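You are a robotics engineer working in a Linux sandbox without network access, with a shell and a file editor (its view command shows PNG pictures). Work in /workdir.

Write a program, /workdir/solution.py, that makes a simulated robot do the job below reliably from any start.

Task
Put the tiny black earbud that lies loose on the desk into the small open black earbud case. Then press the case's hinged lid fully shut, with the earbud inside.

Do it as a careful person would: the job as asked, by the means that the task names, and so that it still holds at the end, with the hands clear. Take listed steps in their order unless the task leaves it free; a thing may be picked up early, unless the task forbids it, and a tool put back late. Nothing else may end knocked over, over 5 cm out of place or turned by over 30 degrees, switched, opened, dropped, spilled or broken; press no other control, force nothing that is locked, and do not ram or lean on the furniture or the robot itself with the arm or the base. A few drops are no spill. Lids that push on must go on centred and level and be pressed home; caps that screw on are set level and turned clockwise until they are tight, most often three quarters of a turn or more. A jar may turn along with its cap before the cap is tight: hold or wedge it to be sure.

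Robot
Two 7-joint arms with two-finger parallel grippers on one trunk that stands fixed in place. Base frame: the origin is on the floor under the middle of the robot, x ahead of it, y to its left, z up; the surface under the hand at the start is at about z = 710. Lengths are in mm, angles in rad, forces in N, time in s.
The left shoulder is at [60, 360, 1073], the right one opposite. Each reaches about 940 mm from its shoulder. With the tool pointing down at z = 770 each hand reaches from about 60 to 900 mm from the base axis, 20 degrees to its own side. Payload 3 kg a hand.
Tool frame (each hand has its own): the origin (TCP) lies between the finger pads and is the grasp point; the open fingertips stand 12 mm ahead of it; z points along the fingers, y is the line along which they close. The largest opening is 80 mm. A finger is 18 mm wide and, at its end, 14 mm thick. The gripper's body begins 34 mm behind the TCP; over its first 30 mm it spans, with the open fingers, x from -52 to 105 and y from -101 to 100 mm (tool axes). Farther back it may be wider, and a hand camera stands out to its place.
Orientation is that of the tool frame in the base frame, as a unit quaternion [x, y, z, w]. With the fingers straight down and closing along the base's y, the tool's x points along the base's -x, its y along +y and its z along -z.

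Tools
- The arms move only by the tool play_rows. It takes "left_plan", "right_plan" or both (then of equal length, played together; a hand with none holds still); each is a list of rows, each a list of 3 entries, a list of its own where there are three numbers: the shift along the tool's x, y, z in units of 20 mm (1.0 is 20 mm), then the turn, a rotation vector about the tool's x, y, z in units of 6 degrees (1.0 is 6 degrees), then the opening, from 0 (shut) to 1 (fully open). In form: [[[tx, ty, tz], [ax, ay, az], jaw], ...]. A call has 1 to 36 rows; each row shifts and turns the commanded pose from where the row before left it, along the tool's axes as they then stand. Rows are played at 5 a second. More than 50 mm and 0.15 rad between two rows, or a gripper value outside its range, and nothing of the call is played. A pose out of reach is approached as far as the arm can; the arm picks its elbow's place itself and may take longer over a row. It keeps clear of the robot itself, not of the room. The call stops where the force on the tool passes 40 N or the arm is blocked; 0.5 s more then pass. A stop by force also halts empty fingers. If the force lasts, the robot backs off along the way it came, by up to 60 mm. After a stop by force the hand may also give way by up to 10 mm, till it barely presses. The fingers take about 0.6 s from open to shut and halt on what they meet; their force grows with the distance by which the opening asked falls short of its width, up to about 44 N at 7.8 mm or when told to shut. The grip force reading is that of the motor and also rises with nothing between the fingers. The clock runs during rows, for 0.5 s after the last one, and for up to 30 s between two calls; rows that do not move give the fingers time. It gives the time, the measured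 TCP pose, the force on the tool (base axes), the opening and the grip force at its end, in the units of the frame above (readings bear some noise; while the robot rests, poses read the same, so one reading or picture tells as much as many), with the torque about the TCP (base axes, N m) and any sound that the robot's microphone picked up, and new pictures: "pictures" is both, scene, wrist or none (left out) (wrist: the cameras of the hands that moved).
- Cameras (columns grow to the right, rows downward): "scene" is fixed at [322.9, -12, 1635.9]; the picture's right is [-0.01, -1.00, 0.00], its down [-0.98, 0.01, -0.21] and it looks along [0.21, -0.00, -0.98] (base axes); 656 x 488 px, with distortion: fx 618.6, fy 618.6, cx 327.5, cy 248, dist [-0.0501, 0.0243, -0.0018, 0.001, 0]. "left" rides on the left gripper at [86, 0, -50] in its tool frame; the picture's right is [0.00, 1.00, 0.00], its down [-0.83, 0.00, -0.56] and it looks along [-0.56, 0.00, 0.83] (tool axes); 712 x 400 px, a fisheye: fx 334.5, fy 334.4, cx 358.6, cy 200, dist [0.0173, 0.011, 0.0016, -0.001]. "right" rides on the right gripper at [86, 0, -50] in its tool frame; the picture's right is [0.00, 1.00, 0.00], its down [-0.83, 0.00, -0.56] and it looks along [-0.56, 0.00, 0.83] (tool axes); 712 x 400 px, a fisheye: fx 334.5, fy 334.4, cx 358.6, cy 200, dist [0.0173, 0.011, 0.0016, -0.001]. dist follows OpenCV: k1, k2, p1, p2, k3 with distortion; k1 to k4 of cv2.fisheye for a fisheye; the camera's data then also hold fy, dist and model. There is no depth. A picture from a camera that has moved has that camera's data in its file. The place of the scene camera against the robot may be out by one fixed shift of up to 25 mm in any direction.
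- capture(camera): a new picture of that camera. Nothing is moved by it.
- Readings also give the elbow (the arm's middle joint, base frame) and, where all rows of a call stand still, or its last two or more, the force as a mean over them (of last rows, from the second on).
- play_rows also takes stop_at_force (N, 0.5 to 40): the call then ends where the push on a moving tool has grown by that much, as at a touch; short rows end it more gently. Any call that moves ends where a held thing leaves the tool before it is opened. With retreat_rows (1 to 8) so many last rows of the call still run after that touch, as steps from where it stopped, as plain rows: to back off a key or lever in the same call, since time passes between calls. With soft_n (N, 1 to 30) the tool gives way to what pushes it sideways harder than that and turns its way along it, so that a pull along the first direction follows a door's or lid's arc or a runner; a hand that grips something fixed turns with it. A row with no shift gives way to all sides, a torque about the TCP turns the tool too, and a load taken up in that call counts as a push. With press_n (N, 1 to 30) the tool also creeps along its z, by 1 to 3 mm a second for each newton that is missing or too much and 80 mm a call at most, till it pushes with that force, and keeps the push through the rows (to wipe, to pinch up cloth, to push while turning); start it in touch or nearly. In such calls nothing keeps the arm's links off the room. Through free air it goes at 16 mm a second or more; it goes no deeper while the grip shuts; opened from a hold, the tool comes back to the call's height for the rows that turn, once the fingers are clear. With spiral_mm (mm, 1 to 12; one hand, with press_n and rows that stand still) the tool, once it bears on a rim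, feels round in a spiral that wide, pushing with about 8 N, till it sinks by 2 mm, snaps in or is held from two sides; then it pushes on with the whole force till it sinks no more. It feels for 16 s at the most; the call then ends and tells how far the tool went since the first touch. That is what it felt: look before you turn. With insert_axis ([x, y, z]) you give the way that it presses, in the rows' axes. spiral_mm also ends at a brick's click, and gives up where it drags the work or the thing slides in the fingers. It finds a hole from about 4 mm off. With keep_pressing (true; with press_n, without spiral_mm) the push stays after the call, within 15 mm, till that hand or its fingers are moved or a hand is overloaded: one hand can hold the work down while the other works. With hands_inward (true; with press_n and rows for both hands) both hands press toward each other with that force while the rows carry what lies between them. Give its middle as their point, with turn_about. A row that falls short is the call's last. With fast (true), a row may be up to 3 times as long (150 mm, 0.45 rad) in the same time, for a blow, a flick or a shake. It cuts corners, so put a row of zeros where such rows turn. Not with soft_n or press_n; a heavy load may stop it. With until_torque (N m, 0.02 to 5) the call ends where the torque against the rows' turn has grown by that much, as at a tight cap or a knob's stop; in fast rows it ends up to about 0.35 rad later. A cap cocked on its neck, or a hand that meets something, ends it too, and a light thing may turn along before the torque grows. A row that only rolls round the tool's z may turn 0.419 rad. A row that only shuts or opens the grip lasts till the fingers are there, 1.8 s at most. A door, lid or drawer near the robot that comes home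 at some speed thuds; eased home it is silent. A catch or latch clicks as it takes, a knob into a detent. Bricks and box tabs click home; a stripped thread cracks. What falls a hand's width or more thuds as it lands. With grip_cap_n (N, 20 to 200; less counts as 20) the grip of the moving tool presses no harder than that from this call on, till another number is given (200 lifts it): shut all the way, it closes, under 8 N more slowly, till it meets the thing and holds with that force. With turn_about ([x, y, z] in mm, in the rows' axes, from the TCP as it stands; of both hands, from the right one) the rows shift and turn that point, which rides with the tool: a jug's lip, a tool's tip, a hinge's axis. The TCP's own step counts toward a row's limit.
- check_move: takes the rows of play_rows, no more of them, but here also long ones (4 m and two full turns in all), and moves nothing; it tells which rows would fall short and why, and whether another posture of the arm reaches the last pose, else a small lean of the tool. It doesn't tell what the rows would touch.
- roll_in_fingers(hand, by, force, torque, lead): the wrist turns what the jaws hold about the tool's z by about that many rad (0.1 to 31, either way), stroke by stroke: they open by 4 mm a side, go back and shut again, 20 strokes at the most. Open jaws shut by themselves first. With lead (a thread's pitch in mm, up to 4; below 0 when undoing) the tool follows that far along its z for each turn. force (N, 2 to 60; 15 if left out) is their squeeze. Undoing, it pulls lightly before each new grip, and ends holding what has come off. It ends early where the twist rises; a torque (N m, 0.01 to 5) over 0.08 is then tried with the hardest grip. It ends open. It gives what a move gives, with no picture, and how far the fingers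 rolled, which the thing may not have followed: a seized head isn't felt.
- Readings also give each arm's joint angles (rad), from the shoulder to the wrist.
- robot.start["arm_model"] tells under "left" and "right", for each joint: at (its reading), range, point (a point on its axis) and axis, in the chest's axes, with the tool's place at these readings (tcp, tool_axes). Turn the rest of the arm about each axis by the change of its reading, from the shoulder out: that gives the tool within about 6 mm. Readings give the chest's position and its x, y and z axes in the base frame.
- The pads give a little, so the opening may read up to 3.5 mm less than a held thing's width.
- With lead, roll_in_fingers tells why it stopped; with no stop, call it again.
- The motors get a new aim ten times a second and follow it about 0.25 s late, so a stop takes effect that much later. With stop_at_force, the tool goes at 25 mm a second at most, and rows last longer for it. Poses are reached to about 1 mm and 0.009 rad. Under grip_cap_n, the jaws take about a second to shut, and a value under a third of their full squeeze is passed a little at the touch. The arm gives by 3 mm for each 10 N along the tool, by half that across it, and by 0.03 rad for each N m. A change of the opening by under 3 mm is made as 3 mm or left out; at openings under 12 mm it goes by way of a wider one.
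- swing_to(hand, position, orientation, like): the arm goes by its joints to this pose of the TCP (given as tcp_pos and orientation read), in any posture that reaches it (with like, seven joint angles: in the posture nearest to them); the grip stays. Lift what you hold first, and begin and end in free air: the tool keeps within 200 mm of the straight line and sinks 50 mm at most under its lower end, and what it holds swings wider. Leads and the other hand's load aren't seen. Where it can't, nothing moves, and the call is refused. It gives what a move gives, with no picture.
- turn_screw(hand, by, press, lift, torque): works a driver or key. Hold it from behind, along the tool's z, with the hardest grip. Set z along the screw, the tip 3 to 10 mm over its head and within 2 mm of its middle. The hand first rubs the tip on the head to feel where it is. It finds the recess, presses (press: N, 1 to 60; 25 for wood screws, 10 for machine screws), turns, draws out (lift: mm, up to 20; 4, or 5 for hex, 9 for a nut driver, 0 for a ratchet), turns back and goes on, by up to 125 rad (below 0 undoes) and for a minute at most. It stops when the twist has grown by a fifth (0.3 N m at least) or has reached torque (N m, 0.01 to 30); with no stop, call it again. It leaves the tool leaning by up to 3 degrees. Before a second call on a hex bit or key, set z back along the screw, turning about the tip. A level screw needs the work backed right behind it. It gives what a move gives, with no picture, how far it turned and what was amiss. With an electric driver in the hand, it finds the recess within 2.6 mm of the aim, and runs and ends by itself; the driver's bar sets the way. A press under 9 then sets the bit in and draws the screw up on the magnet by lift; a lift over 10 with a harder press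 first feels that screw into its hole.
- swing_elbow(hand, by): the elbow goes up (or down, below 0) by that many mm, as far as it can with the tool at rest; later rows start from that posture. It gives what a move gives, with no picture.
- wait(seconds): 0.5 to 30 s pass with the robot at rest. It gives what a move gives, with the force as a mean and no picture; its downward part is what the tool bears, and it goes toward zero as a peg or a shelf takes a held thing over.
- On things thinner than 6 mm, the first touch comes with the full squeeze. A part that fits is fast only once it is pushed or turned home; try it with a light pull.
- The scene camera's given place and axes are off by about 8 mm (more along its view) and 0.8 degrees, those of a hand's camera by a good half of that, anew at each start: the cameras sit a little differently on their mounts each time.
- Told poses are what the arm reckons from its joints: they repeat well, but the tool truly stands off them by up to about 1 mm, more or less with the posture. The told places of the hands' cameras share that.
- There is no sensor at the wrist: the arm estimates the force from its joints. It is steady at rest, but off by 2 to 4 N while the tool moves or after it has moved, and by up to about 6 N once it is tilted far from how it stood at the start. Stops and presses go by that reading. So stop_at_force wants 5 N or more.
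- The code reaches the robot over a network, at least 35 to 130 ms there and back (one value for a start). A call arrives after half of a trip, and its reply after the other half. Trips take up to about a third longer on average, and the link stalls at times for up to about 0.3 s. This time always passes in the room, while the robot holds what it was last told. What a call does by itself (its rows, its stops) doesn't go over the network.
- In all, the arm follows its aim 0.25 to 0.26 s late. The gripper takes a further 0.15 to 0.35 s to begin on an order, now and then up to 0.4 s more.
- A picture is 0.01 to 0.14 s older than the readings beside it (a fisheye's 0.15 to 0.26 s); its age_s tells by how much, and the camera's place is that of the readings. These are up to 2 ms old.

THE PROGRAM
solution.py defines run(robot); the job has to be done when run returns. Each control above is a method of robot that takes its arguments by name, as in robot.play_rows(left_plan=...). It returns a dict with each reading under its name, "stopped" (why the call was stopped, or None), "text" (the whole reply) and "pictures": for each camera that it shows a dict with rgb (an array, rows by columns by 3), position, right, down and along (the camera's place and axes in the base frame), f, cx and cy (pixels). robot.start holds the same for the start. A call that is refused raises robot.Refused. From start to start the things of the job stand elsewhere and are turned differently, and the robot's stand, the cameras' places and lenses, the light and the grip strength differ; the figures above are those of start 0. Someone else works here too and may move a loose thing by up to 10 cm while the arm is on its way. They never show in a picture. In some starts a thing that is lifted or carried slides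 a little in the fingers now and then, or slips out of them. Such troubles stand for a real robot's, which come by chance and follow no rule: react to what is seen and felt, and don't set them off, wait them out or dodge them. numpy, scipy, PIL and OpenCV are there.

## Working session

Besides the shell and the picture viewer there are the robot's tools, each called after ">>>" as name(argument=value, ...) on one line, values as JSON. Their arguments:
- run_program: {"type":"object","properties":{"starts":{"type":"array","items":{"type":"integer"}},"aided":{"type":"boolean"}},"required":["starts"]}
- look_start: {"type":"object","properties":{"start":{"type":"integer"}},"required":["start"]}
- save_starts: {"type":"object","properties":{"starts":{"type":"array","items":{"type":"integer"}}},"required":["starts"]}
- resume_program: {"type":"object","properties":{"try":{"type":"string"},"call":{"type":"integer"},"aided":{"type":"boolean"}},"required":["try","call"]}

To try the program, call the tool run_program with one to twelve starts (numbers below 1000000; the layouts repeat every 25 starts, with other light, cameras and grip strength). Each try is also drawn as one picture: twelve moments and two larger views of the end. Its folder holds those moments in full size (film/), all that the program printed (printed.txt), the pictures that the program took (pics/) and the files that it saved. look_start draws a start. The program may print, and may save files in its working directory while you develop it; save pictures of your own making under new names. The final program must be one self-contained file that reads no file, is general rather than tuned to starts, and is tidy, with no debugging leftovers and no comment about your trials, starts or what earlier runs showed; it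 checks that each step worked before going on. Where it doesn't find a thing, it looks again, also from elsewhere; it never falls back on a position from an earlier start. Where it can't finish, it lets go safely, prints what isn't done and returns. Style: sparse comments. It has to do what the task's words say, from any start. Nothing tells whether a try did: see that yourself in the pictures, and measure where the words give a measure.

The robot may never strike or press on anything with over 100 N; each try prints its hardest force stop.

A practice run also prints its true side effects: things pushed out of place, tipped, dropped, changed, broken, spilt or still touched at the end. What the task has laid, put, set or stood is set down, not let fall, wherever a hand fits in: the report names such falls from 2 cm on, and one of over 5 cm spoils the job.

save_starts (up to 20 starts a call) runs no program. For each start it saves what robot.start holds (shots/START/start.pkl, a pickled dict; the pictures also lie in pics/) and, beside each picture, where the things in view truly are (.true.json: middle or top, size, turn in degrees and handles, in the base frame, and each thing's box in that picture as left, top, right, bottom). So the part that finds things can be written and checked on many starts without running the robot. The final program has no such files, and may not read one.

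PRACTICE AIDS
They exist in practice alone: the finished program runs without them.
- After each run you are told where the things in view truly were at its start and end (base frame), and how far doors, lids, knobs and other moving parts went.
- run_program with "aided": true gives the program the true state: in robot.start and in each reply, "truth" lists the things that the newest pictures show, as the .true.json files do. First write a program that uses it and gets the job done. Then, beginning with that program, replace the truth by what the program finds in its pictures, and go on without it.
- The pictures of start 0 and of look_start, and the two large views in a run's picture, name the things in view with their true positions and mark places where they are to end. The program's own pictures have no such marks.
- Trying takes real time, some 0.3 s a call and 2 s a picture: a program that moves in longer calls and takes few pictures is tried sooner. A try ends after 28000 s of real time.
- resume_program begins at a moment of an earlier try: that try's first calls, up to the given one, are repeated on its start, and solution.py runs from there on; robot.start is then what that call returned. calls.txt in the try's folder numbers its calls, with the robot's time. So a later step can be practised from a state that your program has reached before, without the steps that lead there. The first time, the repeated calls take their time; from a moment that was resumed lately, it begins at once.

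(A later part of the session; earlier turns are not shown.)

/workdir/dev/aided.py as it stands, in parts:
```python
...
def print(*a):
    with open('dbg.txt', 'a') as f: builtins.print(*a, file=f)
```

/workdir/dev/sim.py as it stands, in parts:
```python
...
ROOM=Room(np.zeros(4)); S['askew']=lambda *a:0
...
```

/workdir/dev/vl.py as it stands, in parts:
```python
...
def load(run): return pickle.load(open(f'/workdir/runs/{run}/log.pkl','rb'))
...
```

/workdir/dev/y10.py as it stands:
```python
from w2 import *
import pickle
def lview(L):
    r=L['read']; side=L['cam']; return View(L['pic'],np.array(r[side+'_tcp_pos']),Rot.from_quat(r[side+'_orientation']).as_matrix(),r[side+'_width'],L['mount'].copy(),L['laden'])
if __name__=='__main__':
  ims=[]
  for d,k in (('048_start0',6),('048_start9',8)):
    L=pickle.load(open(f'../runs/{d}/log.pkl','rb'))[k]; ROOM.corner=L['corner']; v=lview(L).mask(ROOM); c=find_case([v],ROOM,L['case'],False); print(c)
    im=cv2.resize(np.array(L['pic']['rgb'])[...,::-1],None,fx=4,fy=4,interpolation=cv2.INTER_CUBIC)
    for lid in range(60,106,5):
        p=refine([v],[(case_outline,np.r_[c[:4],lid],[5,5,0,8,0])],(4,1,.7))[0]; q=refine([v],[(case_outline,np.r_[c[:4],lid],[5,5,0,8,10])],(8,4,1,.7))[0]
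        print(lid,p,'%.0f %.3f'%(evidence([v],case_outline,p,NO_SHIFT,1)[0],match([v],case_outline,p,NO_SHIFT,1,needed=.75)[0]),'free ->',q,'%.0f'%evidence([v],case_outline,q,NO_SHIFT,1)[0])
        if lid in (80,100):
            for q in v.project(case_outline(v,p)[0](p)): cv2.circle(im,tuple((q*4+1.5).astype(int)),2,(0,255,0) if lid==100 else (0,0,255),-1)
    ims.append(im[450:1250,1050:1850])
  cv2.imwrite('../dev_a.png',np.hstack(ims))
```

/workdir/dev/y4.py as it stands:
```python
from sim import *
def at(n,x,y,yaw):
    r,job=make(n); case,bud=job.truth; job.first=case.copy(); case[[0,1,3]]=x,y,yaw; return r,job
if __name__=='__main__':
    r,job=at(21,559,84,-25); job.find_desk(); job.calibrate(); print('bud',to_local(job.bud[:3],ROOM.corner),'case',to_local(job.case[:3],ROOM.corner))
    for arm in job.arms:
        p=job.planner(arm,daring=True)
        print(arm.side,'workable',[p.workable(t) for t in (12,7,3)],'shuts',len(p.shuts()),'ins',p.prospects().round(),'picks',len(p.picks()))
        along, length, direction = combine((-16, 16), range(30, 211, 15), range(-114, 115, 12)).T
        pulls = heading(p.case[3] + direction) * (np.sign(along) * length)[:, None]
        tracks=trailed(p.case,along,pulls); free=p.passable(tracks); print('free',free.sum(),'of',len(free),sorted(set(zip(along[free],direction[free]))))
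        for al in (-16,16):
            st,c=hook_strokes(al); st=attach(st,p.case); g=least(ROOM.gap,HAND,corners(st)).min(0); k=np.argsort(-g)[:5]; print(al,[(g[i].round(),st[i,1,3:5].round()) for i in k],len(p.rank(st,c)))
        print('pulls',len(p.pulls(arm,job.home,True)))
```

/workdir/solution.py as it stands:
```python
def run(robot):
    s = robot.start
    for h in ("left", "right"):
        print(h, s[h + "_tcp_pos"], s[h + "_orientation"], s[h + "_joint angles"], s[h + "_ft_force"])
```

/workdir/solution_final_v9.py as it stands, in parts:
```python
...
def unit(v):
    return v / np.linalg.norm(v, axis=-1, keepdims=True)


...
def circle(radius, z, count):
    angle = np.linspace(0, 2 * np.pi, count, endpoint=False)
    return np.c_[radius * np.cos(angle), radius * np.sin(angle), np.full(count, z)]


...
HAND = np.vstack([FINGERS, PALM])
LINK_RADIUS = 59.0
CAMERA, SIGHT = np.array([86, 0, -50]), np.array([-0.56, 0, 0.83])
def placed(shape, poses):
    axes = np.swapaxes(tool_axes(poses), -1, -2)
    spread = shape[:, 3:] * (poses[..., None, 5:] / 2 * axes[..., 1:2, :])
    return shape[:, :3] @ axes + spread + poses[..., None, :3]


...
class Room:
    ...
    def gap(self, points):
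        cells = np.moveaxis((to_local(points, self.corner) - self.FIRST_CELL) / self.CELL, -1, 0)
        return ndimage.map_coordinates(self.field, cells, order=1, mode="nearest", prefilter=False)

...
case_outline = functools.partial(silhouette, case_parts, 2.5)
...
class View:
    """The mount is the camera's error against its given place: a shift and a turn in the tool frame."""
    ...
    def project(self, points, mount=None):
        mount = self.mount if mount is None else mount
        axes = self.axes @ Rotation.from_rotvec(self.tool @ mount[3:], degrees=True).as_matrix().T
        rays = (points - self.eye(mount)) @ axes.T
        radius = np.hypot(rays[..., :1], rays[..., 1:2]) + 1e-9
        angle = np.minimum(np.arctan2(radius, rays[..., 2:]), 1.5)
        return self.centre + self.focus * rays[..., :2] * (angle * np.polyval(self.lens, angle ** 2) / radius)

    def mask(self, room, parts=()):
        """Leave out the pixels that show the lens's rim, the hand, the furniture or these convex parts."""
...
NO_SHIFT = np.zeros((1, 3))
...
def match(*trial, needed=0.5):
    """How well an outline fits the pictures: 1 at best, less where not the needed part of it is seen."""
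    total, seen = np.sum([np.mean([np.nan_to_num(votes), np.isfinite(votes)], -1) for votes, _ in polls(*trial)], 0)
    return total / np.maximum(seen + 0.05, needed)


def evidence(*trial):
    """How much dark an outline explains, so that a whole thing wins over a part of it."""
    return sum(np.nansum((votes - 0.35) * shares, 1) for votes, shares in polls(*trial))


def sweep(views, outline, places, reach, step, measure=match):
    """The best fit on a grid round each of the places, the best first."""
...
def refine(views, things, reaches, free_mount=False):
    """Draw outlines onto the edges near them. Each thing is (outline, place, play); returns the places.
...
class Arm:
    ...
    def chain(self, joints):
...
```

>>> resume_program(try="051_start646", call=58)

```text
start 646: the program ran to its end; ended at 208 s after 0 calls; force stops 0; side effects: earbud case was pushed out of place; picture: runs/052_start646/film.png
truly, at the start (base frame, mm): earbud middle [363.0, -70.0, 716.0], turned 152.0 degrees; earbud case middle [487.0, 107.0, 720.0], turned -45.0 degrees; earbud case lid middle [506.0, 126.0, 747.0], turned to 100.0 degrees (shut 0.0, open 100.0); brown phone middle [607.0, -159.0, 828.0], turned 1.0 degrees; microphone forearm middle [456.0, 240.0, 884.0], turned to -0.0 degrees (shut -40.0, open 60.0); headset middle [450.0, 385.0, 801.0], turned -90.0 degrees; microphone arm middle [385.0, 246.0, 813.0], turned to 0.0 degrees (shut -50.0, open 15.0); steel tumbler middle [561.0, 6.0, 796.0], turned -90.0 degrees; microphone mute button middle [371.0, 141.0, 893.0], slid to -0.0 (shut 0.0, open 2.0); microphone middle [364.0, 124.0, 860.0], turned to -0.0 degrees (shut -10.0, open 45.0); small monitor middle [628.0,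 -418.0, 846.0], turned to -0.0 degrees (shut 0.0, open 20.0); wide monitor middle [745.0, -424.0, 1135.0], turned to 0.0 degrees (shut -5.0, open 5.0); lantern dial middle [772.0, 199.0, 848.0], turned to 120.0 degrees (shut 0.0, open 180.0); lantern handle middle [772.0, 199.0, 836.0], turned to 0.0 degrees (shut -80.0, open 80.0); esc key middle [451.0, -293.0, 734.0], slid to -0.0 (shut 0.0, open 3.0); function one key middle [451.0, -312.0, 734.0], slid to -0.0 (shut 0.0, open 3.0)
truly, at the end (base frame, mm): earbud middle [363.0, -70.0, 716.0], turned 152.0 degrees; earbud case middle [558.0, 139.0, 720.0], turned 10.0 degrees; earbud case lid middle [554.0, 163.0, 748.0], turned to 90.3 degrees (shut 0.0, open 100.0); microphone forearm middle [456.0, 240.0, 884.0], turned to -0.0 degrees (shut -40.0, open 60.0); steel tumbler middle [561.0, 6.0, 796.0], turned -90.0 degrees; microphone mute button middle [371.0, 141.0, 893.0], slid to -0.0 (shut 0.0, open 2.0); microphone middle [364.0, 124.0, 860.0], turned to -0.0 degrees (shut -10.0, open 45.0); microphone arm middle [385.0, 246.0, 813.0], turned to 0.0 degrees (shut -50.0, open 15.0); lantern dial middle [772.0, 199.0, 848.0], turned to 120.0 degrees (shut 0.0, open 180.0); lantern handle middle [772.0, 199.0, 836.0], turned to 0.0 degrees (shut -80.0, open 80.0); table lantern middle [772.0, 199.0, 777.0], turned -98.0 degrees; headset middle [450.0, 385.0, 801.0], turned -90.0 degrees; brown phone middle [607.0, -159.0, 828.0], turned 1.0 degrees
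truly, parts that move: earbud case lid turns from 0 (shut) to 100 (open) degrees: 100 at the start, 90.3 to 100 on the way, 90.3 at the end; microphone forearm turns from -40 (shut) to 60 (open) degrees: -0 at the start, -0 to -0 on the way, -0 at the end; microphone arm turns from -50 (shut) to 15 (open) degrees: 0 at the start, 0 to 0 on the way, 0 at the end; microphone mute button slides from 0 (shut) to 2 (open) mm: -0 at the start, -0 to -0 on the way, -0 at the end; microphone turns from -10 (shut) to 45 (open) degrees: -0 at the start, -0 to -0 on the way, -0 at the end; small monitor turns from 0 (shut) to 20 (open) degrees: -0 at the start, -0 to -0 on the way, -0 at the end; wide monitor turns from -5 (shut) to 5 (open) degrees: 0 at the start, 0 to 0 on the way, 0 at the end; lantern dial turns from 0 (shut) to 180 (open) degrees: 120 at the start, 120 to 120 on the way, 120 at the end
left [389.8, 439.8, 1079.4] [0.0, 1.0, 0.0, 0.0] [-0.131, -0.675, -0.096, 2.674, -0.065, 1.141, -0.18] [-1.2, 0.2, 0.8]
right [553.4, 143.2, 891.6] [0.091, 0.984, 0.014, -0.15] [0.796, 0.798, -0.082, 1.316, 0.314, 1.234, 0.782] [-0.9, 2.1, 0.3]
```

>>> resume_program(try="051_start646", call=110)

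```text
start 646: the program ran to its end; ended at 336 s after 0 calls; force stops 0; side effects: earbud case was pushed out of place; picture: runs/053_start646/film.png
truly, at the start (base frame, mm): earbud middle [363.0, -70.0, 716.0], turned 152.0 degrees; earbud case middle [487.0, 107.0, 720.0], turned -45.0 degrees; earbud case lid middle [506.0, 126.0, 747.0], turned to 100.0 degrees (shut 0.0, open 100.0); brown phone middle [607.0, -159.0, 828.0], turned 1.0 degrees; microphone forearm middle [456.0, 240.0, 884.0], turned to -0.0 degrees (shut -40.0, open 60.0); headset middle [450.0, 385.0, 801.0], turned -90.0 degrees; microphone arm middle [385.0, 246.0, 813.0], turned to 0.0 degrees (shut -50.0, open 15.0); steel tumbler middle [561.0, 6.0, 796.0], turned -90.0 degrees; microphone mute button middle [371.0, 141.0, 893.0], slid to -0.0 (shut 0.0, open 2.0); microphone middle [364.0, 124.0, 860.0], turned to -0.0 degrees (shut -10.0, open 45.0); small monitor middle [628.0, -418.0, 846.0], turned to -0.0 degrees (shut 0.0, open 20.0); wide monitor middle [745.0, -424.0, 1135.0], turned to 0.0 degrees (shut -5.0, open 5.0); lantern dial middle [772.0, 199.0, 848.0], turned to 120.0 degrees (shut 0.0, open 180.0); lantern handle middle [772.0, 199.0, 836.0], turned to 0.0 degrees (shut -80.0, open 80.0); esc key middle [451.0, -293.0, 734.0], slid to -0.0 (shut 0.0, open 3.0); function one key middle [451.0, -312.0, 734.0], slid to -0.0 (shut 0.0, open 3.0)
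truly, at the end (base frame, mm): earbud middle [546.0, 154.0, 720.0], turned -68.0 degrees; earbud case middle [556.0, 152.0, 720.0], turned 22.0 degrees; earbud case lid middle [553.0, 159.0, 746.0], turned to 38.6 degrees (shut 0.0, open 100.0); steel tumbler middle [561.0, 6.0, 796.0], turned -90.0 degrees; microphone forearm middle [456.0, 240.0, 884.0], turned to -0.0 degrees (shut -40.0, open 60.0); microphone middle [364.0, 124.0, 860.0], turned to -0.0 degrees (shut -10.0, open 45.0); microphone arm middle [385.0, 246.0, 813.0], turned to 0.0 degrees (shut -50.0, open 15.0); microphone mute button middle [371.0, 141.0, 893.0], slid to -0.0 (shut 0.0, open 2.0); lantern handle middle [772.0, 199.0, 836.0], turned to 0.0 degrees (shut -80.0, open 80.0); table lantern middle [772.0, 199.0, 777.0], turned -98.0 degrees; headset middle [450.0, 385.0, 801.0], turned -90.0 degrees; brown phone middle [607.0, -159.0, 828.0], turned 1.0 degrees
truly, parts that move: earbud case lid turns from 0 (shut) to 100 (open) degrees: 100 at the start, 38.6 to 100 on the way, 38.6 at the end; microphone forearm turns from -40 (shut) to 60 (open) degrees: -0 at the start, -0 to -0 on the way, -0 at the end; microphone arm turns from -50 (shut) to 15 (open) degrees: 0 at the start, 0 to 0 on the way, 0 at the end; microphone mute button slides from 0 (shut) to 2 (open) mm: -0 at the start, -0 to -0 on the way, -0 at the end; microphone turns from -10 (shut) to 45 (open) degrees: -0 at the start, -0 to -0 on the way, -0 at the end; small monitor turns from 0 (shut) to 20 (open) degrees: -0 at the start, -0 to -0 on the way, -0 at the end; wide monitor turns from -5 (shut) to 5 (open) degrees: 0 at the start, 0 to 0 on the way, 0 at the end; lantern dial turns from 0 (shut) to 180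 (open) degrees: 120 at the start, 120 to 120 on the way, 120 at the end
left [389.6, 439.6, 1079.6] [0.0, 1.0, 0.0, 0.0] [-0.131, -0.675, -0.096, 2.674, -0.065, 1.141, -0.18] [0.4, -1.2, 0.8]
right [549.4, 145.8, 818.8] [0.93, -0.338, 0.138, 0.05] [0.689, 0.82, 0.206, 1.525, -0.588, 0.885, -1.216] [-2.5, 2.4, -0.4]
```

>>> resume_program(try="051_start646", call=123)

```text
start 646: the program ran to its end; ended at 397 s after 0 calls; force stops 0; side effects: earbud case was pushed out of place; earbud lid is still touched; picture: runs/054_start646/film.png
truly, at the start (base frame, mm): earbud middle [363.0, -70.0, 716.0], turned 152.0 degrees; earbud case middle [487.0, 107.0, 720.0], turned -45.0 degrees; earbud case lid middle [506.0, 126.0, 747.0], turned to 100.0 degrees (shut 0.0, open 100.0); brown phone middle [607.0, -159.0, 828.0], turned 1.0 degrees; microphone forearm middle [456.0, 240.0, 884.0], turned to -0.0 degrees (shut -40.0, open 60.0); headset middle [450.0, 385.0, 801.0], turned -90.0 degrees; microphone arm middle [385.0, 246.0, 813.0], turned to 0.0 degrees (shut -50.0, open 15.0); steel tumbler middle [561.0, 6.0, 796.0], turned -90.0 degrees; microphone mute button middle [371.0, 141.0, 893.0], slid to -0.0 (shut 0.0, open 2.0); microphone middle [364.0, 124.0, 860.0], turned to -0.0 degrees (shut -10.0, open 45.0); small monitor middle [628.0, -418.0, 846.0], turned to -0.0 degrees (shut 0.0, open 20.0); wide monitor middle [745.0, -424.0, 1135.0], turned to 0.0 degrees (shut -5.0, open 5.0); lantern dial middle [772.0, 199.0, 848.0], turned to 120.0 degrees (shut 0.0, open 180.0); lantern handle middle [772.0, 199.0, 836.0], turned to 0.0 degrees (shut -80.0, open 80.0); esc key middle [451.0, -293.0, 734.0], slid to -0.0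 (shut 0.0, open 3.0); function one key middle [451.0, -312.0, 734.0], slid to -0.0 (shut 0.0, open 3.0)
truly, at the end (base frame, mm): earbud case middle [556.0, 154.0, 720.0], turned 24.0 degrees; earbud case lid middle [553.0, 159.0, 744.0], turned to 29.5 degrees (shut 0.0, open 100.0); steel tumbler middle [561.0, 6.0, 796.0], turned -90.0 degrees; microphone forearm middle [456.0, 240.0, 884.0], turned to -0.0 degrees (shut -40.0, open 60.0); microphone arm middle [385.0, 246.0, 813.0], turned to 0.0 degrees (shut -50.0, open 15.0); table lantern middle [772.0, 199.0, 777.0], turned -98.0 degrees; microphone middle [364.0, 124.0, 860.0], turned to -0.0 degrees (shut -10.0, open 45.0); lantern handle middle [772.0, 199.0, 836.0], turned to 0.0 degrees (shut -80.0, open 80.0); microphone mute button middle [371.0, 141.0, 893.0], slid to -0.0 (shut 0.0, open 2.0); lantern dial middle [772.0, 199.0, 848.0], turned to 120.0 degrees (shut 0.0, open 180.0); headset middle [450.0, 385.0, 801.0], turned -90.0 degrees; brown phone middle [607.0, -159.0, 828.0], turned 1.0 degrees; small monitor middle [628.0, -418.0, 846.0], turned to -0.0 degrees (shut 0.0, open 20.0); u key middle [413.0, -436.0, 732.0], slid to -0.0 (shut 0.0, open 3.0); j key middle [394.0, -441.0, 731.0], slid to -0.0 (shut 0.0, open 3.0); i key middle [413.0, -455.0, 732.0], slid to -0.0 (shut 0.0, open 3.0)
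truly, parts that move: earbud case lid turns from 0 (shut) to 100 (open) degrees: 100 at the start, 29.5 to 100 on the way, 29.5 at the end; microphone forearm turns from -40 (shut) to 60 (open) degrees: -0 at the start, -0 to -0 on the way, -0 at the end; microphone arm turns from -50 (shut) to 15 (open) degrees: 0 at the start, 0 to 0 on the way, 0 at the end; microphone mute button slides from 0 (shut) to 2 (open) mm: -0 at the start, -0 to -0 on the way, -0 at the end; microphone turns from -10 (shut) to 45 (open) degrees: -0 at the start, -0 to -0 on the way, -0 at the end; small monitor turns from 0 (shut) to 20 (open) degrees: -0 at the start, -0 to -0 on the way, -0 at the end; wide monitor turns from -5 (shut) to 5 (open) degrees: 0 at the start, 0 to 0 on the way, 0 at the end; lantern dial turns from 0 (shut) to 180 (open) degrees: 120 at the start, 120 to 120 on the way, 120 at the end
left [555.8, 155.1, 727.1] [0.462, 0.873, 0.072, -0.137] [0.419, 0.703, 0.005, 1.993, -0.248, 0.728, -0.34] [-0.5, -0.1, 0.7]
right [389.9, -440.6, 1079.4] [-0.002, 1.0, 0.003, -0.001] [-0.005, -0.684, -0.215, 2.669, -0.143, 1.152, -0.117] [-1.6, 3.1, -0.1]
```

```bash
cd /workdir; cp solution_final_v9.py solution.py; ls runs/051_start646; cat runs/051_start646/printed.txt; cat runs/051_start646/pics/131_right.json | head -40; python - <<'E'
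import cv2,numpy as np
ims=[]
for f in ['108_right','116_right','119_right','131_right','140_left','144_left','155_left']:
    im=cv2.imread(f'/workdir/runs/051_start646/pics/{f}.png')[90:310,230:490]; im=(255*(im/255)**.6).astype(np.uint8); im=cv2.resize(im,None,fx=1.6,fy=1.6,interpolation=cv2.INTER_CUBIC); cv2.putText(im,f,(4,16),0,.5,(0,0,255),1); ims.append(im)
ims.append(0*ims[0]); cv2.imwrite('dev_b.png',np.vstack([np.hstack(ims[:4]),np.hstack(ims[4:])]))
E
cat dev/y11.py; cat dev/rec.py
```

```text
calls.txt
film
film.png
pics
printed.txt
solution.py
Trying again: the case is not seen where it was.
Done: the earbud is in the case and the lid is shut.
{"position": [600.2, 102.7, 891.9], "right": [-0.6433, -0.7656, -0.003], "down": [-0.7319, 0.6139, 0.2957], "along": [-0.2246, 0.1924, -0.9553], "f": 334.5, "cx": 358.6, "cy": 200.0, "fy": 334.4, "dist": [0.0173, 0.011, 0.0016, -0.001], "model": "fisheye", "age_s": 0.211}"""Replay the finder on logged aided runs against the truth."""
from y10 import *
for d in sorted(sum((glob.glob(f'../runs/{a}*') for a in sys.argv[1:]),[])):
    if not os.path.exists(d+'/log.pkl'): continue
    out=[]
    for k,L in enumerate(pickle.load(open(d+'/log.pkl','rb'))):
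        T=L['known']
        if L['tag']!='survey' or not T.get('earbud case') or not T.get('earbud case lid') or L.get('case') is None: continue
        ROOM.corner=L['corner']; c=find_case([lview(L)],ROOM,L['case'],False); t=np.r_[T['earbud case']['centre'][:2],T['earbud case']['yaw'],T['earbud case lid']['now']]
        if c is None: out.append(f'{k}:none'); continue
        e=np.r_[c[:2]-t[:2],wrap(c[3]-t[2]),np.clip(c[4],0,100)-t[3]]
        out.append('.' if np.all(np.abs(e)<[3,3,3,7]) else f'{k}:{e.round()} lid {t[3]:.0f} exp {L["case"][4]:.0f}')
    print(os.path.basename(d),*out,flush=True)


# ---- dev: recording
import pickle, time
LOG = []
def dbg(*a):
    with open('dbg.txt', 'a') as f: print(*a, file=f)
np.set_printoptions(suppress=True, precision=2, linewidth=200)
def spy(name):
    f = globals()[name]
    def g(*a, **k):
        r = f(*a, **k); dbg('    ', name, len(LOG) - 1, r); return r
    globals()[name] = g
for n in ('find_case', 'find_bud', 'slip', 'filled', 'askew', 'calibrate'): spy(n)
class Tap:
    def __init__(s, robot): s.r, s.start, s.Refused, s.n, s.last = robot, robot.start, robot.Refused, 0, None
    def __getattr__(s, name):
        def call(**k):
            s.n += 1; r = s.last = getattr(s.r, name)(**k)
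            if r.get('stopped'): dbg('    STOP', s.n, r['stopped'], '|', r['text'][:400].replace('\n', ' / '))
            for l in r['text'].splitlines():
                if l.startswith('heard'): dbg('    ', l)
            return r
        return call
_look, _next, _go, _feel = Job.look, Job.next_step, Job.go, Job.feel
def look(self):
    v = _look(self); r = self.robot.last; T = {t['name']: t for t in r.get('truth') or []}
    LOG.append(dict(tag=self.step, cam=self.arm.side, pic=r['pictures'][self.arm.side], read={k: v for k, v in self.arm.reply.items() if k not in ('pictures', 'arm_model', 'truth')},
                    known={k: T.get(k) for k in ('earbud', 'earbud case', 'earbud case lid')}, corner=self.room and self.room.corner, laden=self.grip is not None, mount=self.arm.mount.copy(),
                    case=None if self.case is None else self.case.copy(), bud=None if self.bud is None else self.bud.copy()))
    if 'earbud case' in T and 'earbud case lid' in T: dbg('     truth', T['earbud case']['centre'], T['earbud case']['yaw'], T['earbud case lid']['now'], T.get('earbud', {}).get('centre'), T.get('earbud', {}).get('yaw'))
    return v
def next_step(self):
    s = _next(self); self.step = s and s.__name__; dbg(self.step, 'call', self.robot.n, 'cpu %.0f' % time.process_time(), self.room and self.room.corner if self.step == 'calibrate' else ''); return s
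def go(self, ranked):
    e = _go(self, ranked); dbg('   go', self.arm.side, e and ('%.0f' % e[0], e[1][-1].round(0))); return e
def feel(self, pose):
    r = _feel(self, pose); dbg('     feel %.1f' % r); return r
Job.look, Job.next_step, Job.go, Job.feel = look, next_step, go, feel
_play = Arm.play; MIC = {}; MOVES = []
def play(self, poses, hold=0, **o):
    p0 = self.pose.copy(); j0 = self.read('joint angles')
    try: return _play(self, poses, hold, **o)
    finally:
        MOVES.append(dict(n=self.robot.n, side=self.side, poses=np.array([p0, *poses]), j0=j0, j1=self.read('joint angles'), f=self.read('ft_force'), step=JOB[0].step, corner=JOB[0].room and JOB[0].room.corner))
        if WATCH and self.robot.start.get('truth') and JOB[0].room and least(JOB[0].room.gap, HAND, between(MOVES[-1]['poses'], 10)).min(initial=99) < 30:
            T = self.robot.r.capture(camera='scene').get('truth') or []
            now = {t['name']: t['now'] for t in T if t['name'].startswith('microphone') and 'now' in t}
            if any(abs(v - MIC.get(k, 0)) > 0.05 for k, v in now.items()): dbg('    MIC move', len(MOVES) - 1, now, MOVES[-1]['f'])
            MIC.update(now)
Arm.play = play; JOB = []; WATCH = True
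_init = Job.__init__
def init(self, robot): JOB.append(self); self.step = None; _init(self, robot)
Job.__init__ = init
_run = run
def run(robot):
    try: _run(Tap(robot))
    finally: pickle.dump(LOG, open('log.pkl', 'wb')); pickle.dump(MOVES, open('moves.pkl', 'wb'))
```

View /workdir/dev_b.png

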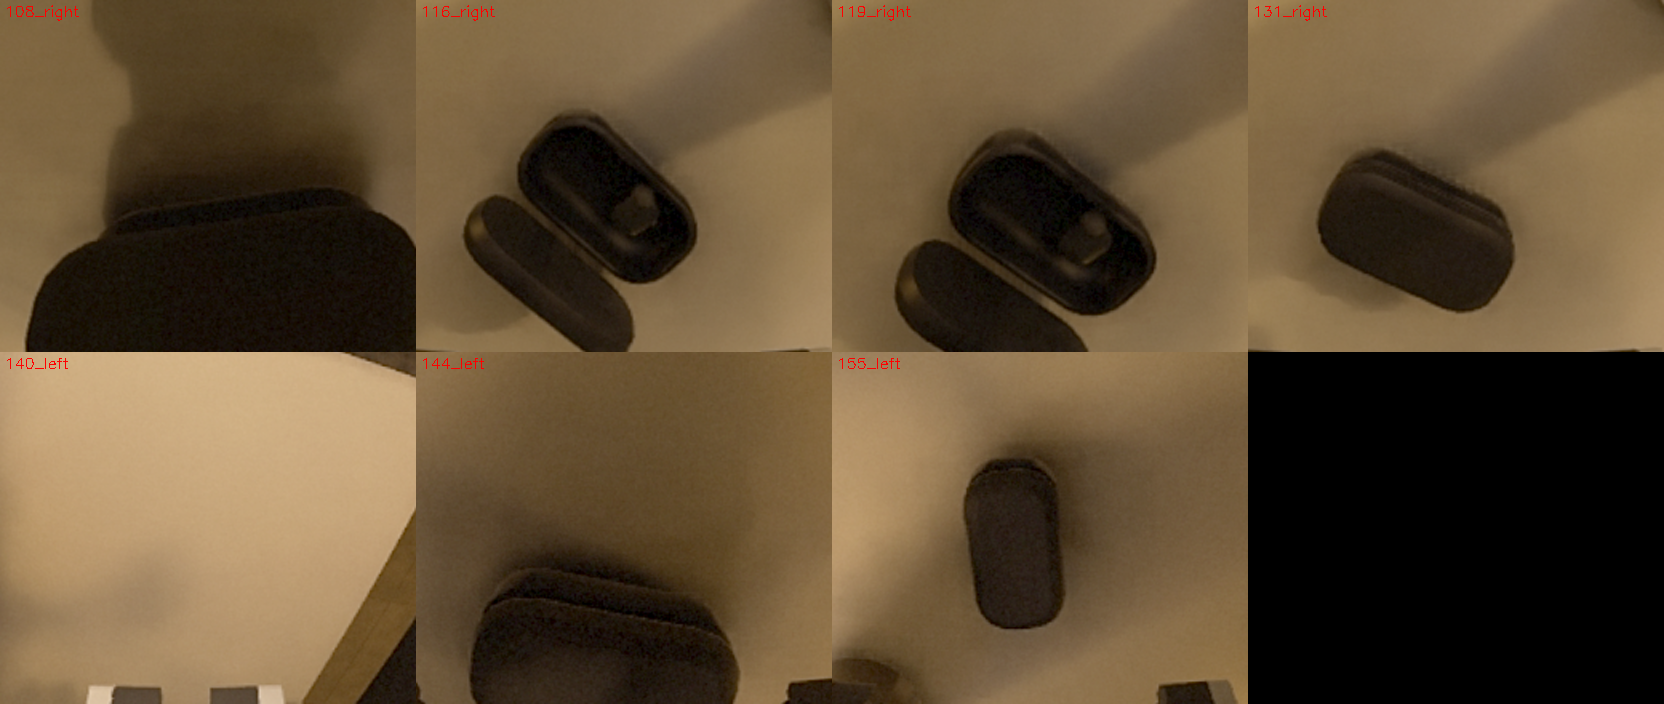

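```bash
cd /workdir; grep -h "heard" runs/*/dbg.txt | sed 's/[0-9.]\+/N/g' | sort | uniq -c | sort -rn | head; for f in runs/048*/dbg.txt runs/049*/dbg.txt; do echo $f; grep -n -E "heard|^close|feel" $f | cut -c1-110; done; cat > solution.py <<'E'
def run(robot):
    print(robot.start["text"])
E
```

```text
     53      heard: click
      1 heard: click [-N  N  N] [ N -N  N]
      1 heard: click [ N -N  N] [ N  N -N ]
      1 heard: click [ N -N  N] [ N  -N  N]
      1      heard: thud, thud
      1      heard: thud
runs/048_start0/dbg.txt
73:close call 82 cpu 95 
77:     feel -0.4
82:close call 96 cpu 102 
86:     heard: click
runs/048_start13/dbg.txt
77:close call 90 cpu 65 
81:     feel 0.0
86:close call 105 cpu 71 
90:     heard: click
runs/048_start4/dbg.txt
82:close call 92 cpu 80 
86:     feel -0.3
91:close call 107 cpu 87 
95:     heard: click
runs/048_start9/dbg.txt
82:close call 94 cpu 82 
86:     feel -0.1
91:close call 108 cpu 88 
95:     heard: click
runs/049_start502/dbg.txt
26:close call 39 cpu 58 
29:     feel -1.4
33:close call 54 cpu 65 
36:     heard: click
runs/049_start510/dbg.txt
23:close call 33 cpu 31 
26:     feel -1.3
30:close call 49 cpu 37 
33:     heard: click
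runs/049_start521/dbg.txt
46:close call 63 cpu 129 
49:     feel -0.4
53:close call 77 cpu 137 
56:     heard: click
```

>>> resume_program(try="051_start646", call=106)

```text
start 646: the program ran to its end; ended at 331 s after 0 calls; force stops 0; side effects: earbud case was pushed out of place; picture: runs/055_start646/film.png
truly, at the start (base frame, mm): earbud middle [363.0, -70.0, 716.0], turned 152.0 degrees; earbud case middle [487.0, 107.0, 720.0], turned -45.0 degrees; earbud case lid middle [506.0, 126.0, 747.0], turned to 100.0 degrees (shut 0.0, open 100.0); brown phone middle [607.0, -159.0, 828.0], turned 1.0 degrees; microphone forearm middle [456.0, 240.0, 884.0], turned to -0.0 degrees (shut -40.0, open 60.0); headset middle [450.0, 385.0, 801.0], turned -90.0 degrees; microphone arm middle [385.0, 246.0, 813.0], turned to 0.0 degrees (shut -50.0, open 15.0); steel tumbler middle [561.0, 6.0, 796.0], turned -90.0 degrees; microphone mute button middle [371.0, 141.0, 893.0], slid to -0.0 (shut 0.0, open 2.0); microphone middle [364.0, 124.0, 860.0], turned to -0.0 degrees (shut -10.0, open 45.0); small monitor middle [628.0, -418.0, 846.0], turned to -0.0 degrees (shut 0.0, open 20.0); wide monitor middle [745.0, -424.0, 1135.0], turned to 0.0 degrees (shut -5.0, open 5.0); lantern dial middle [772.0, 199.0, 848.0], turned to 120.0 degrees (shut 0.0, open 180.0); lantern handle middle [772.0, 199.0, 836.0], turned to 0.0 degrees (shut -80.0, open 80.0); esc key middle [451.0, -293.0, 734.0], slid to -0.0 (shut 0.0, open 3.0); function one key middle [451.0, -312.0, 734.0], slid to -0.0 (shut 0.0, open 3.0)
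truly, at the end (base frame, mm): earbud middle [549.0, 153.0, 720.0], turned -55.0 degrees; earbud case middle [557.0, 151.0, 720.0], turned 23.0 degrees; earbud case lid middle [554.0, 159.0, 747.0], turned to 41.1 degrees (shut 0.0, open 100.0); steel tumbler middle [561.0, 6.0, 796.0], turned -90.0 degrees; microphone forearm middle [456.0, 240.0, 884.0], turned to -0.0 degrees (shut -40.0, open 60.0); microphone middle [364.0, 124.0, 860.0], turned to -0.0 degrees (shut -10.0, open 45.0); table lantern middle [772.0, 199.0, 777.0], turned -98.0 degrees; microphone arm middle [385.0, 246.0, 813.0], turned to 0.0 degrees (shut -50.0, open 15.0); lantern handle middle [772.0, 199.0, 836.0], turned to 0.0 degrees (shut -80.0, open 80.0); microphone mute button middle [371.0, 141.0, 893.0], slid to -0.0 (shut 0.0, open 2.0); headset middle [450.0, 385.0, 801.0], turned -90.0 degrees; brown phone middle [607.0, -159.0, 828.0], turned 1.0 degrees; esc key middle [451.0, -293.0, 734.0], slid to -0.0 (shut 0.0, open 3.0); tick key middle [432.0, -293.0, 733.0], slid to -0.0 (shut 0.0, open 3.0); tab key middle [413.0, -298.0, 732.0], slid to -0.0 (shut 0.0, open 3.0)
truly, parts that move: earbud case lid turns from 0 (shut) to 100 (open) degrees: 100 at the start, 41.1 to 100 on the way, 41.1 at the end; microphone forearm turns from -40 (shut) to 60 (open) degrees: -0 at the start, -0 to -0 on the way, -0 at the end; microphone arm turns from -50 (shut) to 15 (open) degrees: 0 at the start, 0 to 0 on the way, 0 at the end; microphone mute button slides from 0 (shut) to 2 (open) mm: -0 at the start, -0 to -0 on the way, -0 at the end; microphone turns from -10 (shut) to 45 (open) degrees: -0 at the start, -0 to -0 on the way, -0 at the end; small monitor turns from 0 (shut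) to 20 (open) degrees: -0 at the start, -0 to -0 on the way, -0 at the end; wide monitor turns from -5 (shut) to 5 (open) degrees: 0 at the start, 0 to 0 on the way, 0 at the end; lantern dial turns from 0 (shut) to 180 (open) degrees: 120 at the start, 120 to 120 on the way, 120 at the end
clock: 331.4
left_tcp_pos: [389.8, 439.8, 1079.4]
left_orientation: [0.0, 1.0, 0.0, 0.0]
left_ft_force: [-0.8, -0.6, -0.2]
left_ft_torque: [0.1, -0.07, -0.11]
left_width: 80.1
left_grip_force: 0.1
left_joint angles: [-0.131, -0.675, -0.096, 2.674, -0.065, 1.141, -0.18]
left_elbow: [-73.1, 350.0, 1371.0]
right_tcp_pos: [565.7, 122.6, 772.8]
right_orientation: [0.934, -0.343, 0.095, 0.037]
right_ft_force: [-1.1, 3.8, -0.1]
right_ft_torque: [-0.33, -0.23, 0.17]
right_width: 0.0
right_grip_force: 16.6
right_joint angles: [0.628, 0.888, 0.199, 1.534, -0.522, 0.778, -1.299]
right_elbow: [290.2, -172.9, 1209.0]
right joints allow a turn about the tool's z of: [4.014, -2.618]
chest position: [-0.1, -0.1, 1073.0]
chest axes: [[1.0, 0.0, 0.0], [0.0, 1.0, 0.0], [0.0, 0.0, 1.0]]
```

```bash
cd /workdir; cp solution_final_v9.py solution.py; ls runs/053_start646/pics runs/054_start646/pics | head -30; cd dev; cat > z6.py <<'E'
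from sim import *
import json
def view(f):
    d=json.load(open(f+'.json')); d['rgb']=cv2.imread(f+'.png')[...,::-1]
    A=np.array([d['right'],d['down'],d['along']]); C=np.array([[0,1,0],[-.83,0,-.56],[-.56,0,.83]]); C=unit(C)
    tool=A.T@C; return View(d,np.array(d['position'])-tool@CAMERA,tool,60,np.zeros(6)).mask(None)
ims=[]
for f in sys.argv[1:]:
    v=view(f); row=[]
    for lid in 0,38:
        c=sweep([v],case_outline,[np.array([556,152,710,y,lid],float) for y in range(5,40,4)],25,1.5,evidence)[0]
        c,=refine([v],[(case_outline,c,[5,5,0,8,0])],(3,2,1,.7))
        print(f[-24:],c,'match %.2f'%match([v],case_outline,c,NO_SHIFT,1)[0],'ev %.0f'%evidence([v],case_outline,c,NO_SHIFT,1)[0])
        im=cv2.imread(f+'.png'); im=(255*(im/255)**.5).astype(np.uint8); im=cv2.resize(im,None,fx=3,fy=3,interpolation=cv2.INTER_CUBIC)
        P=v.project(case_outline(v,c)[0](c))
        for p in P: cv2.circle(im,tuple((p*3+1).astype(int)),1,(0,0,255),-1)
        x,y=(P.mean(0)*3).astype(int); im=np.pad(im,((300,300),(300,300),(0,0)))[y+50:y+550,x:x+600].copy(); cv2.putText(im,'%s lid %d'%(f[-24:],lid),(4,16),0,.6,(0,0,255),1); row.append(im)
    ims.append(np.vstack(row))
cv2.imwrite('../dev_b.png',np.hstack(ims))
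E
python z6.py ../runs/051_start646/pics/131_right ../runs/051_start646/pics/144_left
```

```text
runs/053_start646/pics:
134_right.json
134_right.png
_start646/pics/131_right [554.8 156.8 710.   17.8   0. ] match 0.60 ev 587
_start646/pics/131_right [554.6 158.2 710.   22.5  38. ] match 0.51 ev 452
1_start646/pics/144_left [548.3 153.8 710.   21.6   0. ] match 0.62 ev 552
1_start646/pics/144_left [543.4 153.  710.   12.1  38. ] match 0.47 ev 265ls: cannot access 'runs/054_start646/pics': No such file or directory
```

View /workdir/dev_b.png

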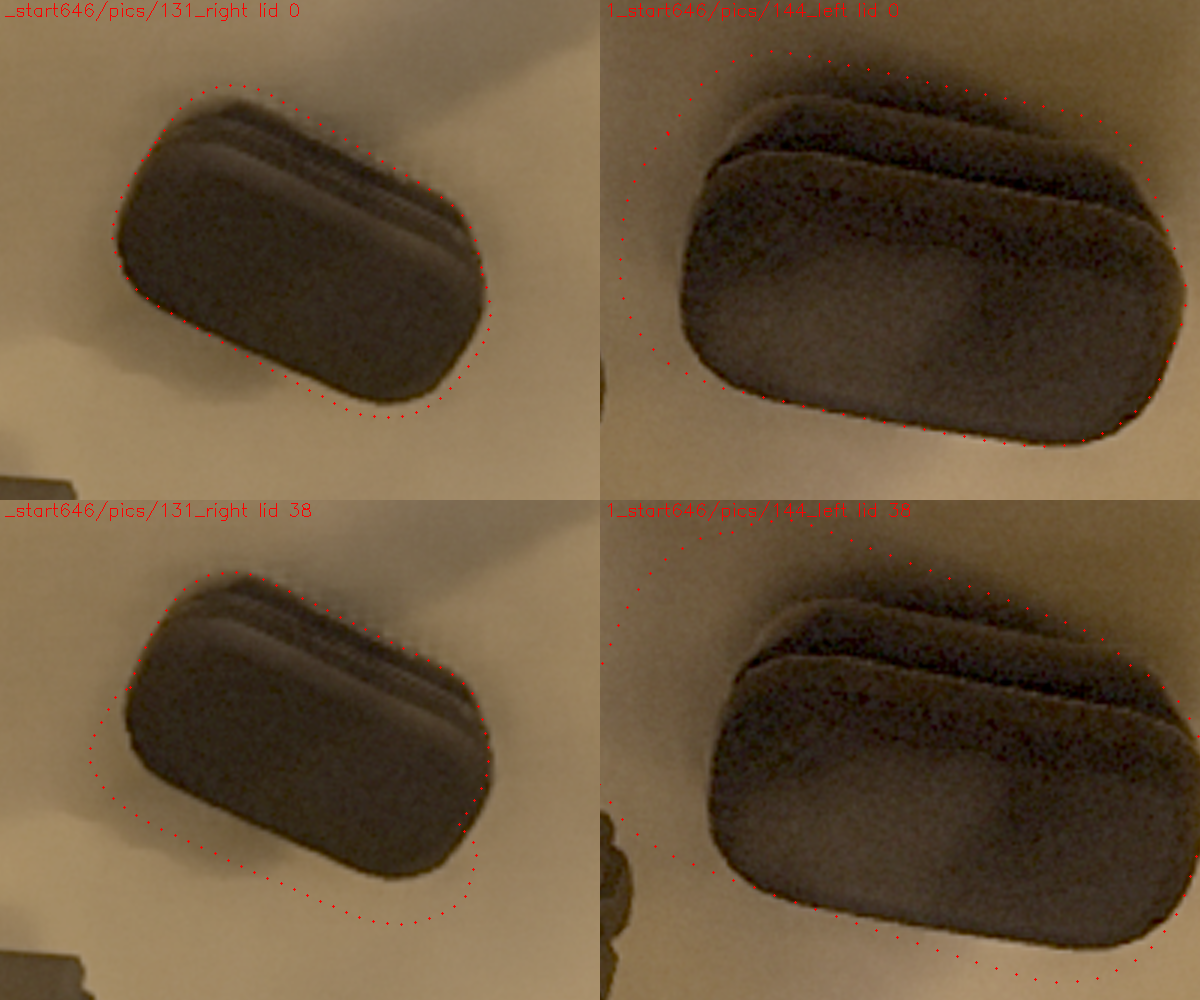

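```bash
cd /workdir; cat runs/053_start646/pics/134_right.json | cut -c1-120; echo; python - <<'E'
import cv2,numpy as np
ims=[]
for f in ['051_start646/pics/131_right','053_start646/pics/134_right']:
    im=cv2.imread(f'/workdir/runs/{f}.png')[100:340,220:480]; im=(255*(im/255)**.55).astype(np.uint8); im=cv2.resize(im,None,fx=2.2,fy=2.2,interpolation=cv2.INTER_CUBIC); cv2.putText(im,f,(4,16),0,.5,(0,0,255),1); ims.append(im)
cv2.imwrite('dev_b.png',np.hstack(ims))
E
cat runs/053_start646/calls.txt | tail -5; cat runs/051_start646/calls.txt | sed -n 98,112p
```

```text
{"position": [600.7, 102.6, 891.9], "right": [-0.6435, -0.7655, -0.0007], "down": [-0.731, 0.6143, 0.2971], "along": [-0

106 331.5 s play_rows
107 332.9 s play_rows
108 334.4 s play_rows
109 335.4 s wait
110 335.5 s capture
98 316.2 s wait
99 316.3 s capture
100 317.5 s play_rows
101 319.5 s play_rows
102 321.3 s play_rows
103 322.7 s play_rows
104 324.1 s play_rows
105 325.4 s play_rows
106 331.8 s play_rows
107 333.2 s play_rows
108 334.7 s play_rows
109 335.7 s wait
110 335.8 s capture
111 365.6 s play_rows
112 366.6 s play_rows
```

View /workdir/dev_b.png

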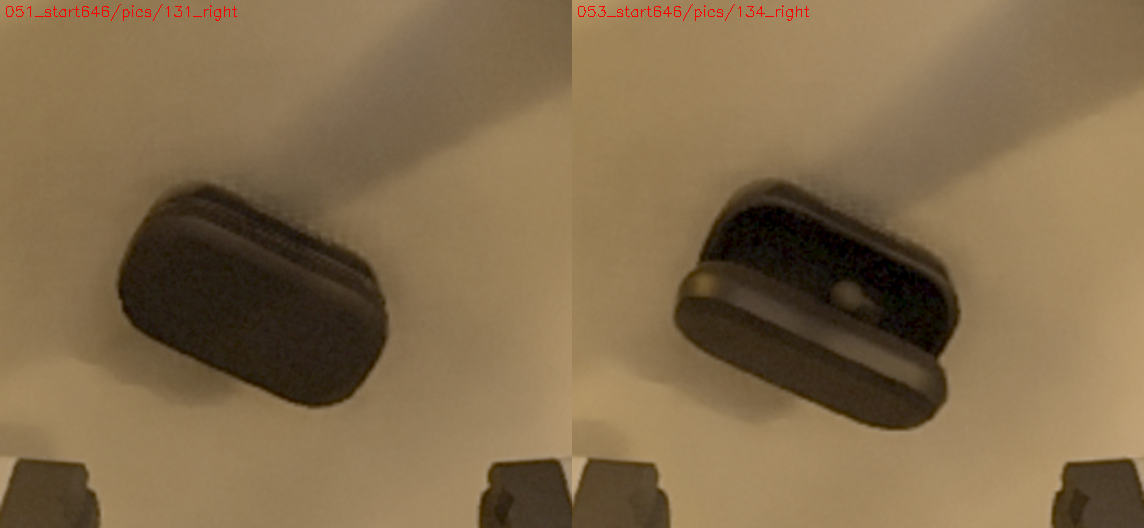

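```bash
cd /workdir; cat > solution.py <<'E'
def run(robot):
    s = robot.start
    print(s["left_tcp_pos"], s["left_orientation"], s["left_joint angles"], s["left_ft_force"], s["left_elbow"])
E
```

```text
(no output)
```

>>> resume_program(try="051_start646", call=128)

```text
start 646: the program ran to its end; ended at 410 s after 0 calls; force stops 0; side effects: tumbler is still touched; picture: runs/056_start646/film.png
truly, at the start (base frame, mm): earbud middle [363.0, -70.0, 716.0], turned 152.0 degrees; earbud case middle [487.0, 107.0, 720.0], turned -45.0 degrees; earbud case lid middle [506.0, 126.0, 747.0], turned to 100.0 degrees (shut 0.0, open 100.0); brown phone middle [607.0, -159.0, 828.0], turned 1.0 degrees; microphone forearm middle [456.0, 240.0, 884.0], turned to -0.0 degrees (shut -40.0, open 60.0); headset middle [450.0, 385.0, 801.0], turned -90.0 degrees; microphone arm middle [385.0, 246.0, 813.0], turned to 0.0 degrees (shut -50.0, open 15.0); steel tumbler middle [561.0, 6.0, 796.0], turned -90.0 degrees; microphone mute button middle [371.0, 141.0, 893.0], slid to -0.0 (shut 0.0, open 2.0); microphone middle [364.0, 124.0, 860.0], turned to -0.0 degrees (shut -10.0, open 45.0); small monitor middle [628.0, -418.0, 846.0], turned to -0.0 degrees (shut 0.0, open 20.0); wide monitor middle [745.0, -424.0, 1135.0], turned to 0.0 degrees (shut -5.0, open 5.0); lantern dial middle [772.0, 199.0, 848.0], turned to 120.0 degrees (shut 0.0, open 180.0); lantern handle middle [772.0, 199.0, 836.0], turned to 0.0 degrees (shut -80.0, open 80.0); esc key middle [451.0, -293.0, 734.0], slid to -0.0 (shut 0.0, open 3.0); function one key middle [451.0, -312.0, 734.0], slid to -0.0 (shut 0.0, open 3.0)
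truly, at the end (base frame, mm): earbud middle [502.0, 132.0, 720.0], turned -112.0 degrees; earbud case middle [507.0, 124.0, 720.0], turned -23.0 degrees; earbud case lid middle [510.0, 129.0, 744.0], turned to 28.8 degrees (shut 0.0, open 100.0); steel tumbler middle [558.0, 2.0, 797.0], turned -85.0 degrees; microphone middle [364.0, 127.0, 853.0], turned to -3.9 degrees (shut -10.0, open 45.0); microphone forearm middle [455.0, 241.0, 884.0], turned to -0.6 degrees (shut -40.0, open 60.0); microphone arm middle [385.0, 246.0, 813.0], turned to 0.2 degrees (shut -50.0, open 15.0); headset middle [450.0, 385.0, 801.0], turned -90.0 degrees; table lantern middle [772.0, 199.0, 777.0], turned -98.0 degrees; lantern handle middle [772.0, 199.0, 836.0], turned to 0.0 degrees (shut -80.0, open 80.0); lantern dial middle [772.0, 199.0, 848.0], turned to 120.0 degrees (shut 0.0, open 180.0); brown phone middle [607.0, -159.0, 828.0], turned 1.0 degrees; small monitor middle [628.0, -418.0, 846.0], turned to -0.0 degrees (shut 0.0, open 20.0); u key middle [413.0, -436.0, 732.0], slid to -0.0 (shut 0.0, open 3.0); j key middle [394.0, -441.0, 731.0], slid to -0.0 (shut 0.0, open 3.0); i key middle [413.0, -455.0, 732.0], slid to -0.0 (shut 0.0, open 3.0)
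truly, parts that move: earbud case lid turns from 0 (shut) to 100 (open) degrees: 100 at the start, 28.8 to 100 on the way, 28.8 at the end; microphone forearm turns from -40 (shut) to 60 (open) degrees: -0 at the start, -0.6 to -0 on the way, -0.6 at the end; microphone arm turns from -50 (shut) to 15 (open) degrees: 0 at the start, 0 to 0.2 on the way, 0.2 at the end; microphone mute button slides from 0 (shut) to 2 (open) mm: -0 at the start, -0 to -0 on the way, -0 at the end; microphone turns from -10 (shut) to 45 (open) degrees: -0 at the start, -3.9 to -0 on the way, -3.9 at the end; small monitor turns from 0 (shut) to 20 (open) degrees: -0 at the start, -0 to -0 on the way, -0 at the end; wide monitor turns from -5 (shut) to 5 (open) degrees: 0 at the start, 0 to 0 on the way, 0 at the end; lantern dial turns from 0 (shut) to 180 (open) degrees: 120 at the start, 120 to 120 on the way, 120 at the end
[509.4, 125.1, 755.7] [0.784, 0.601, 0.123, -0.097] [0.485, 0.545, 0.031, 2.225, -0.642, 0.55, -0.738] [1.0, -0.7, -1.4] [266.0, 249.1, 1301.2]
```

```bash
cd /workdir; cp solution_final_v9.py solution.py; cd dev; cat > z7.py <<'E'
from y4 import *
r,job=at(21,507,124,-23); a=job.arms[1]
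q=np.array([[0.485, 0.545, 0.031, 2.225, -0.642, 0.55, -0.738]])
R=Rot.from_quat([0.784, 0.601, 0.123, -0.097]).as_matrix()
pose=np.r_[509.4,125.1,755.7,np.degrees(np.arctan2(-R[0,1],R[1,1])),np.degrees(np.arctan2(R[2,0],-R[2,2])),60]
print(pose, R[:,1])
for p in pose, pose+[*(R[:,2]*29),0,0,0], pose-[0,0,29,0,0,0]:
    P=placed(HAND,p); g=ROOM.gap(P); k=np.argsort(g)[:6]; print(p,[(round(float(g[i])),HAND[i,:3].round(),P[i].round()) for i in k])
tcp,ax,piv,h=a.chain(q); print(tcp,piv[:,0],h[:,0].round(2),sep='\n')
elbow, wrist, offset = piv[3], piv[4], h[5] * 78
links = np.array([wrist, wrist + offset, wrist + offset + 0.25 * (elbow - wrist), (wrist + elbow) / 2, elbow])[:,0]
print(links,ROOM.gap(links)-LINK_RADIUS)
E
python z7.py; ls ../runs/056_start646 ../runs/056_start646/film
```

```text
[ 509.4  125.1  755.7 -105.    18.    60. ] [ 1.  -0.3 -0. ]
[ 509.4  125.1  755.7 -105.    18.    60. ] [(6, array([ -22.,   86., -118.]), array([578.,  47., 861.])), (6, array([  22., -103., -101.]), array([407., 142., 859.])), (7, array([  22., -103., -118.]), array([406., 137., 875.])), (7, array([ -22.,   70., -118.]), array([563.,  51., 861.])), (8, array([   7., -103., -101.]), array([404., 128., 854.])), (8, array([-22., 102., -51.]), array([598.,  63., 797.]))]
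[ 511.6  133.8  728.1 -105.    18.    60. ] [(8, array([-22., 102., -84.]), array([598.,  62., 802.])), (10, array([-22., 102., -68.]), array([599.,  67., 786.])), (10, array([  22., -103., -118.]), array([408., 145., 847.])), (12, array([ -22.,  102., -101.]), array([597.,  57., 818.])), (13, array([   7., -103., -118.]), array([404., 132., 843.])), (13, array([-22., 102., -51.]), array([601.,  72., 770.]))]
[ 509.4  125.1  726.7 -105.    18.    60. ] [(7, array([-22., 102., -68.]), array([597.,  58., 784.])), (8, array([ -22.,   86., -118.]), array([578.,  47., 832.])), (8, array([-22., 102., -51.]), array([598.,  63., 768.])), (8, array([ -22.,   70., -118.]), array([563.,  51., 832.])), (9, array([-22., 102., -84.]), array([596.,  53., 800.])), (10, array([ -7., 102., -84.]), array([599.,  67., 805.]))]
[[509.  124.8 755.5]]
[[  60.   360.1 1073. ]
 [  60.   360.1 1073. ]
 [ 204.8  283.7 1343.3]
 [ 266.   248.5 1300.5]
 [ 452.1  138.   972.7]
 [ 452.1  138.   972.7]
 [ 501.4   94.9  850.6]]
[[ 0.   0.  -1. ]
 [ 0.5  0.9  0. ]
 [-0.5  0.2 -0.9]
 [ 0.5  0.9 -0. ]
 [-0.3  0.2  0.9]
 [ 0.9  0.4  0.2]
 [-0.1 -0.3  0.9]]
[[ 452.1  138.   972.7]
 [ 520.8  171.4  988.7]
 [ 474.3  199.  1070.6]
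 [ 359.1  193.3 1136.6]
 [ 266.   248.5 1300.5]] [ 37.9  52.2 112.  175.6 357.5]
../runs/056_start646:
calls.txt
film
film.png
printed.txt
solution.py

../runs/056_start646/film:
00_394s.png
01_394s.png
02_394s.png
03_394s.png
04_394s.png
05_394s.png
06_410s.png
07_410s.png
08_410s.png
09_410s.png
10_410s.png
11_410s.png
```

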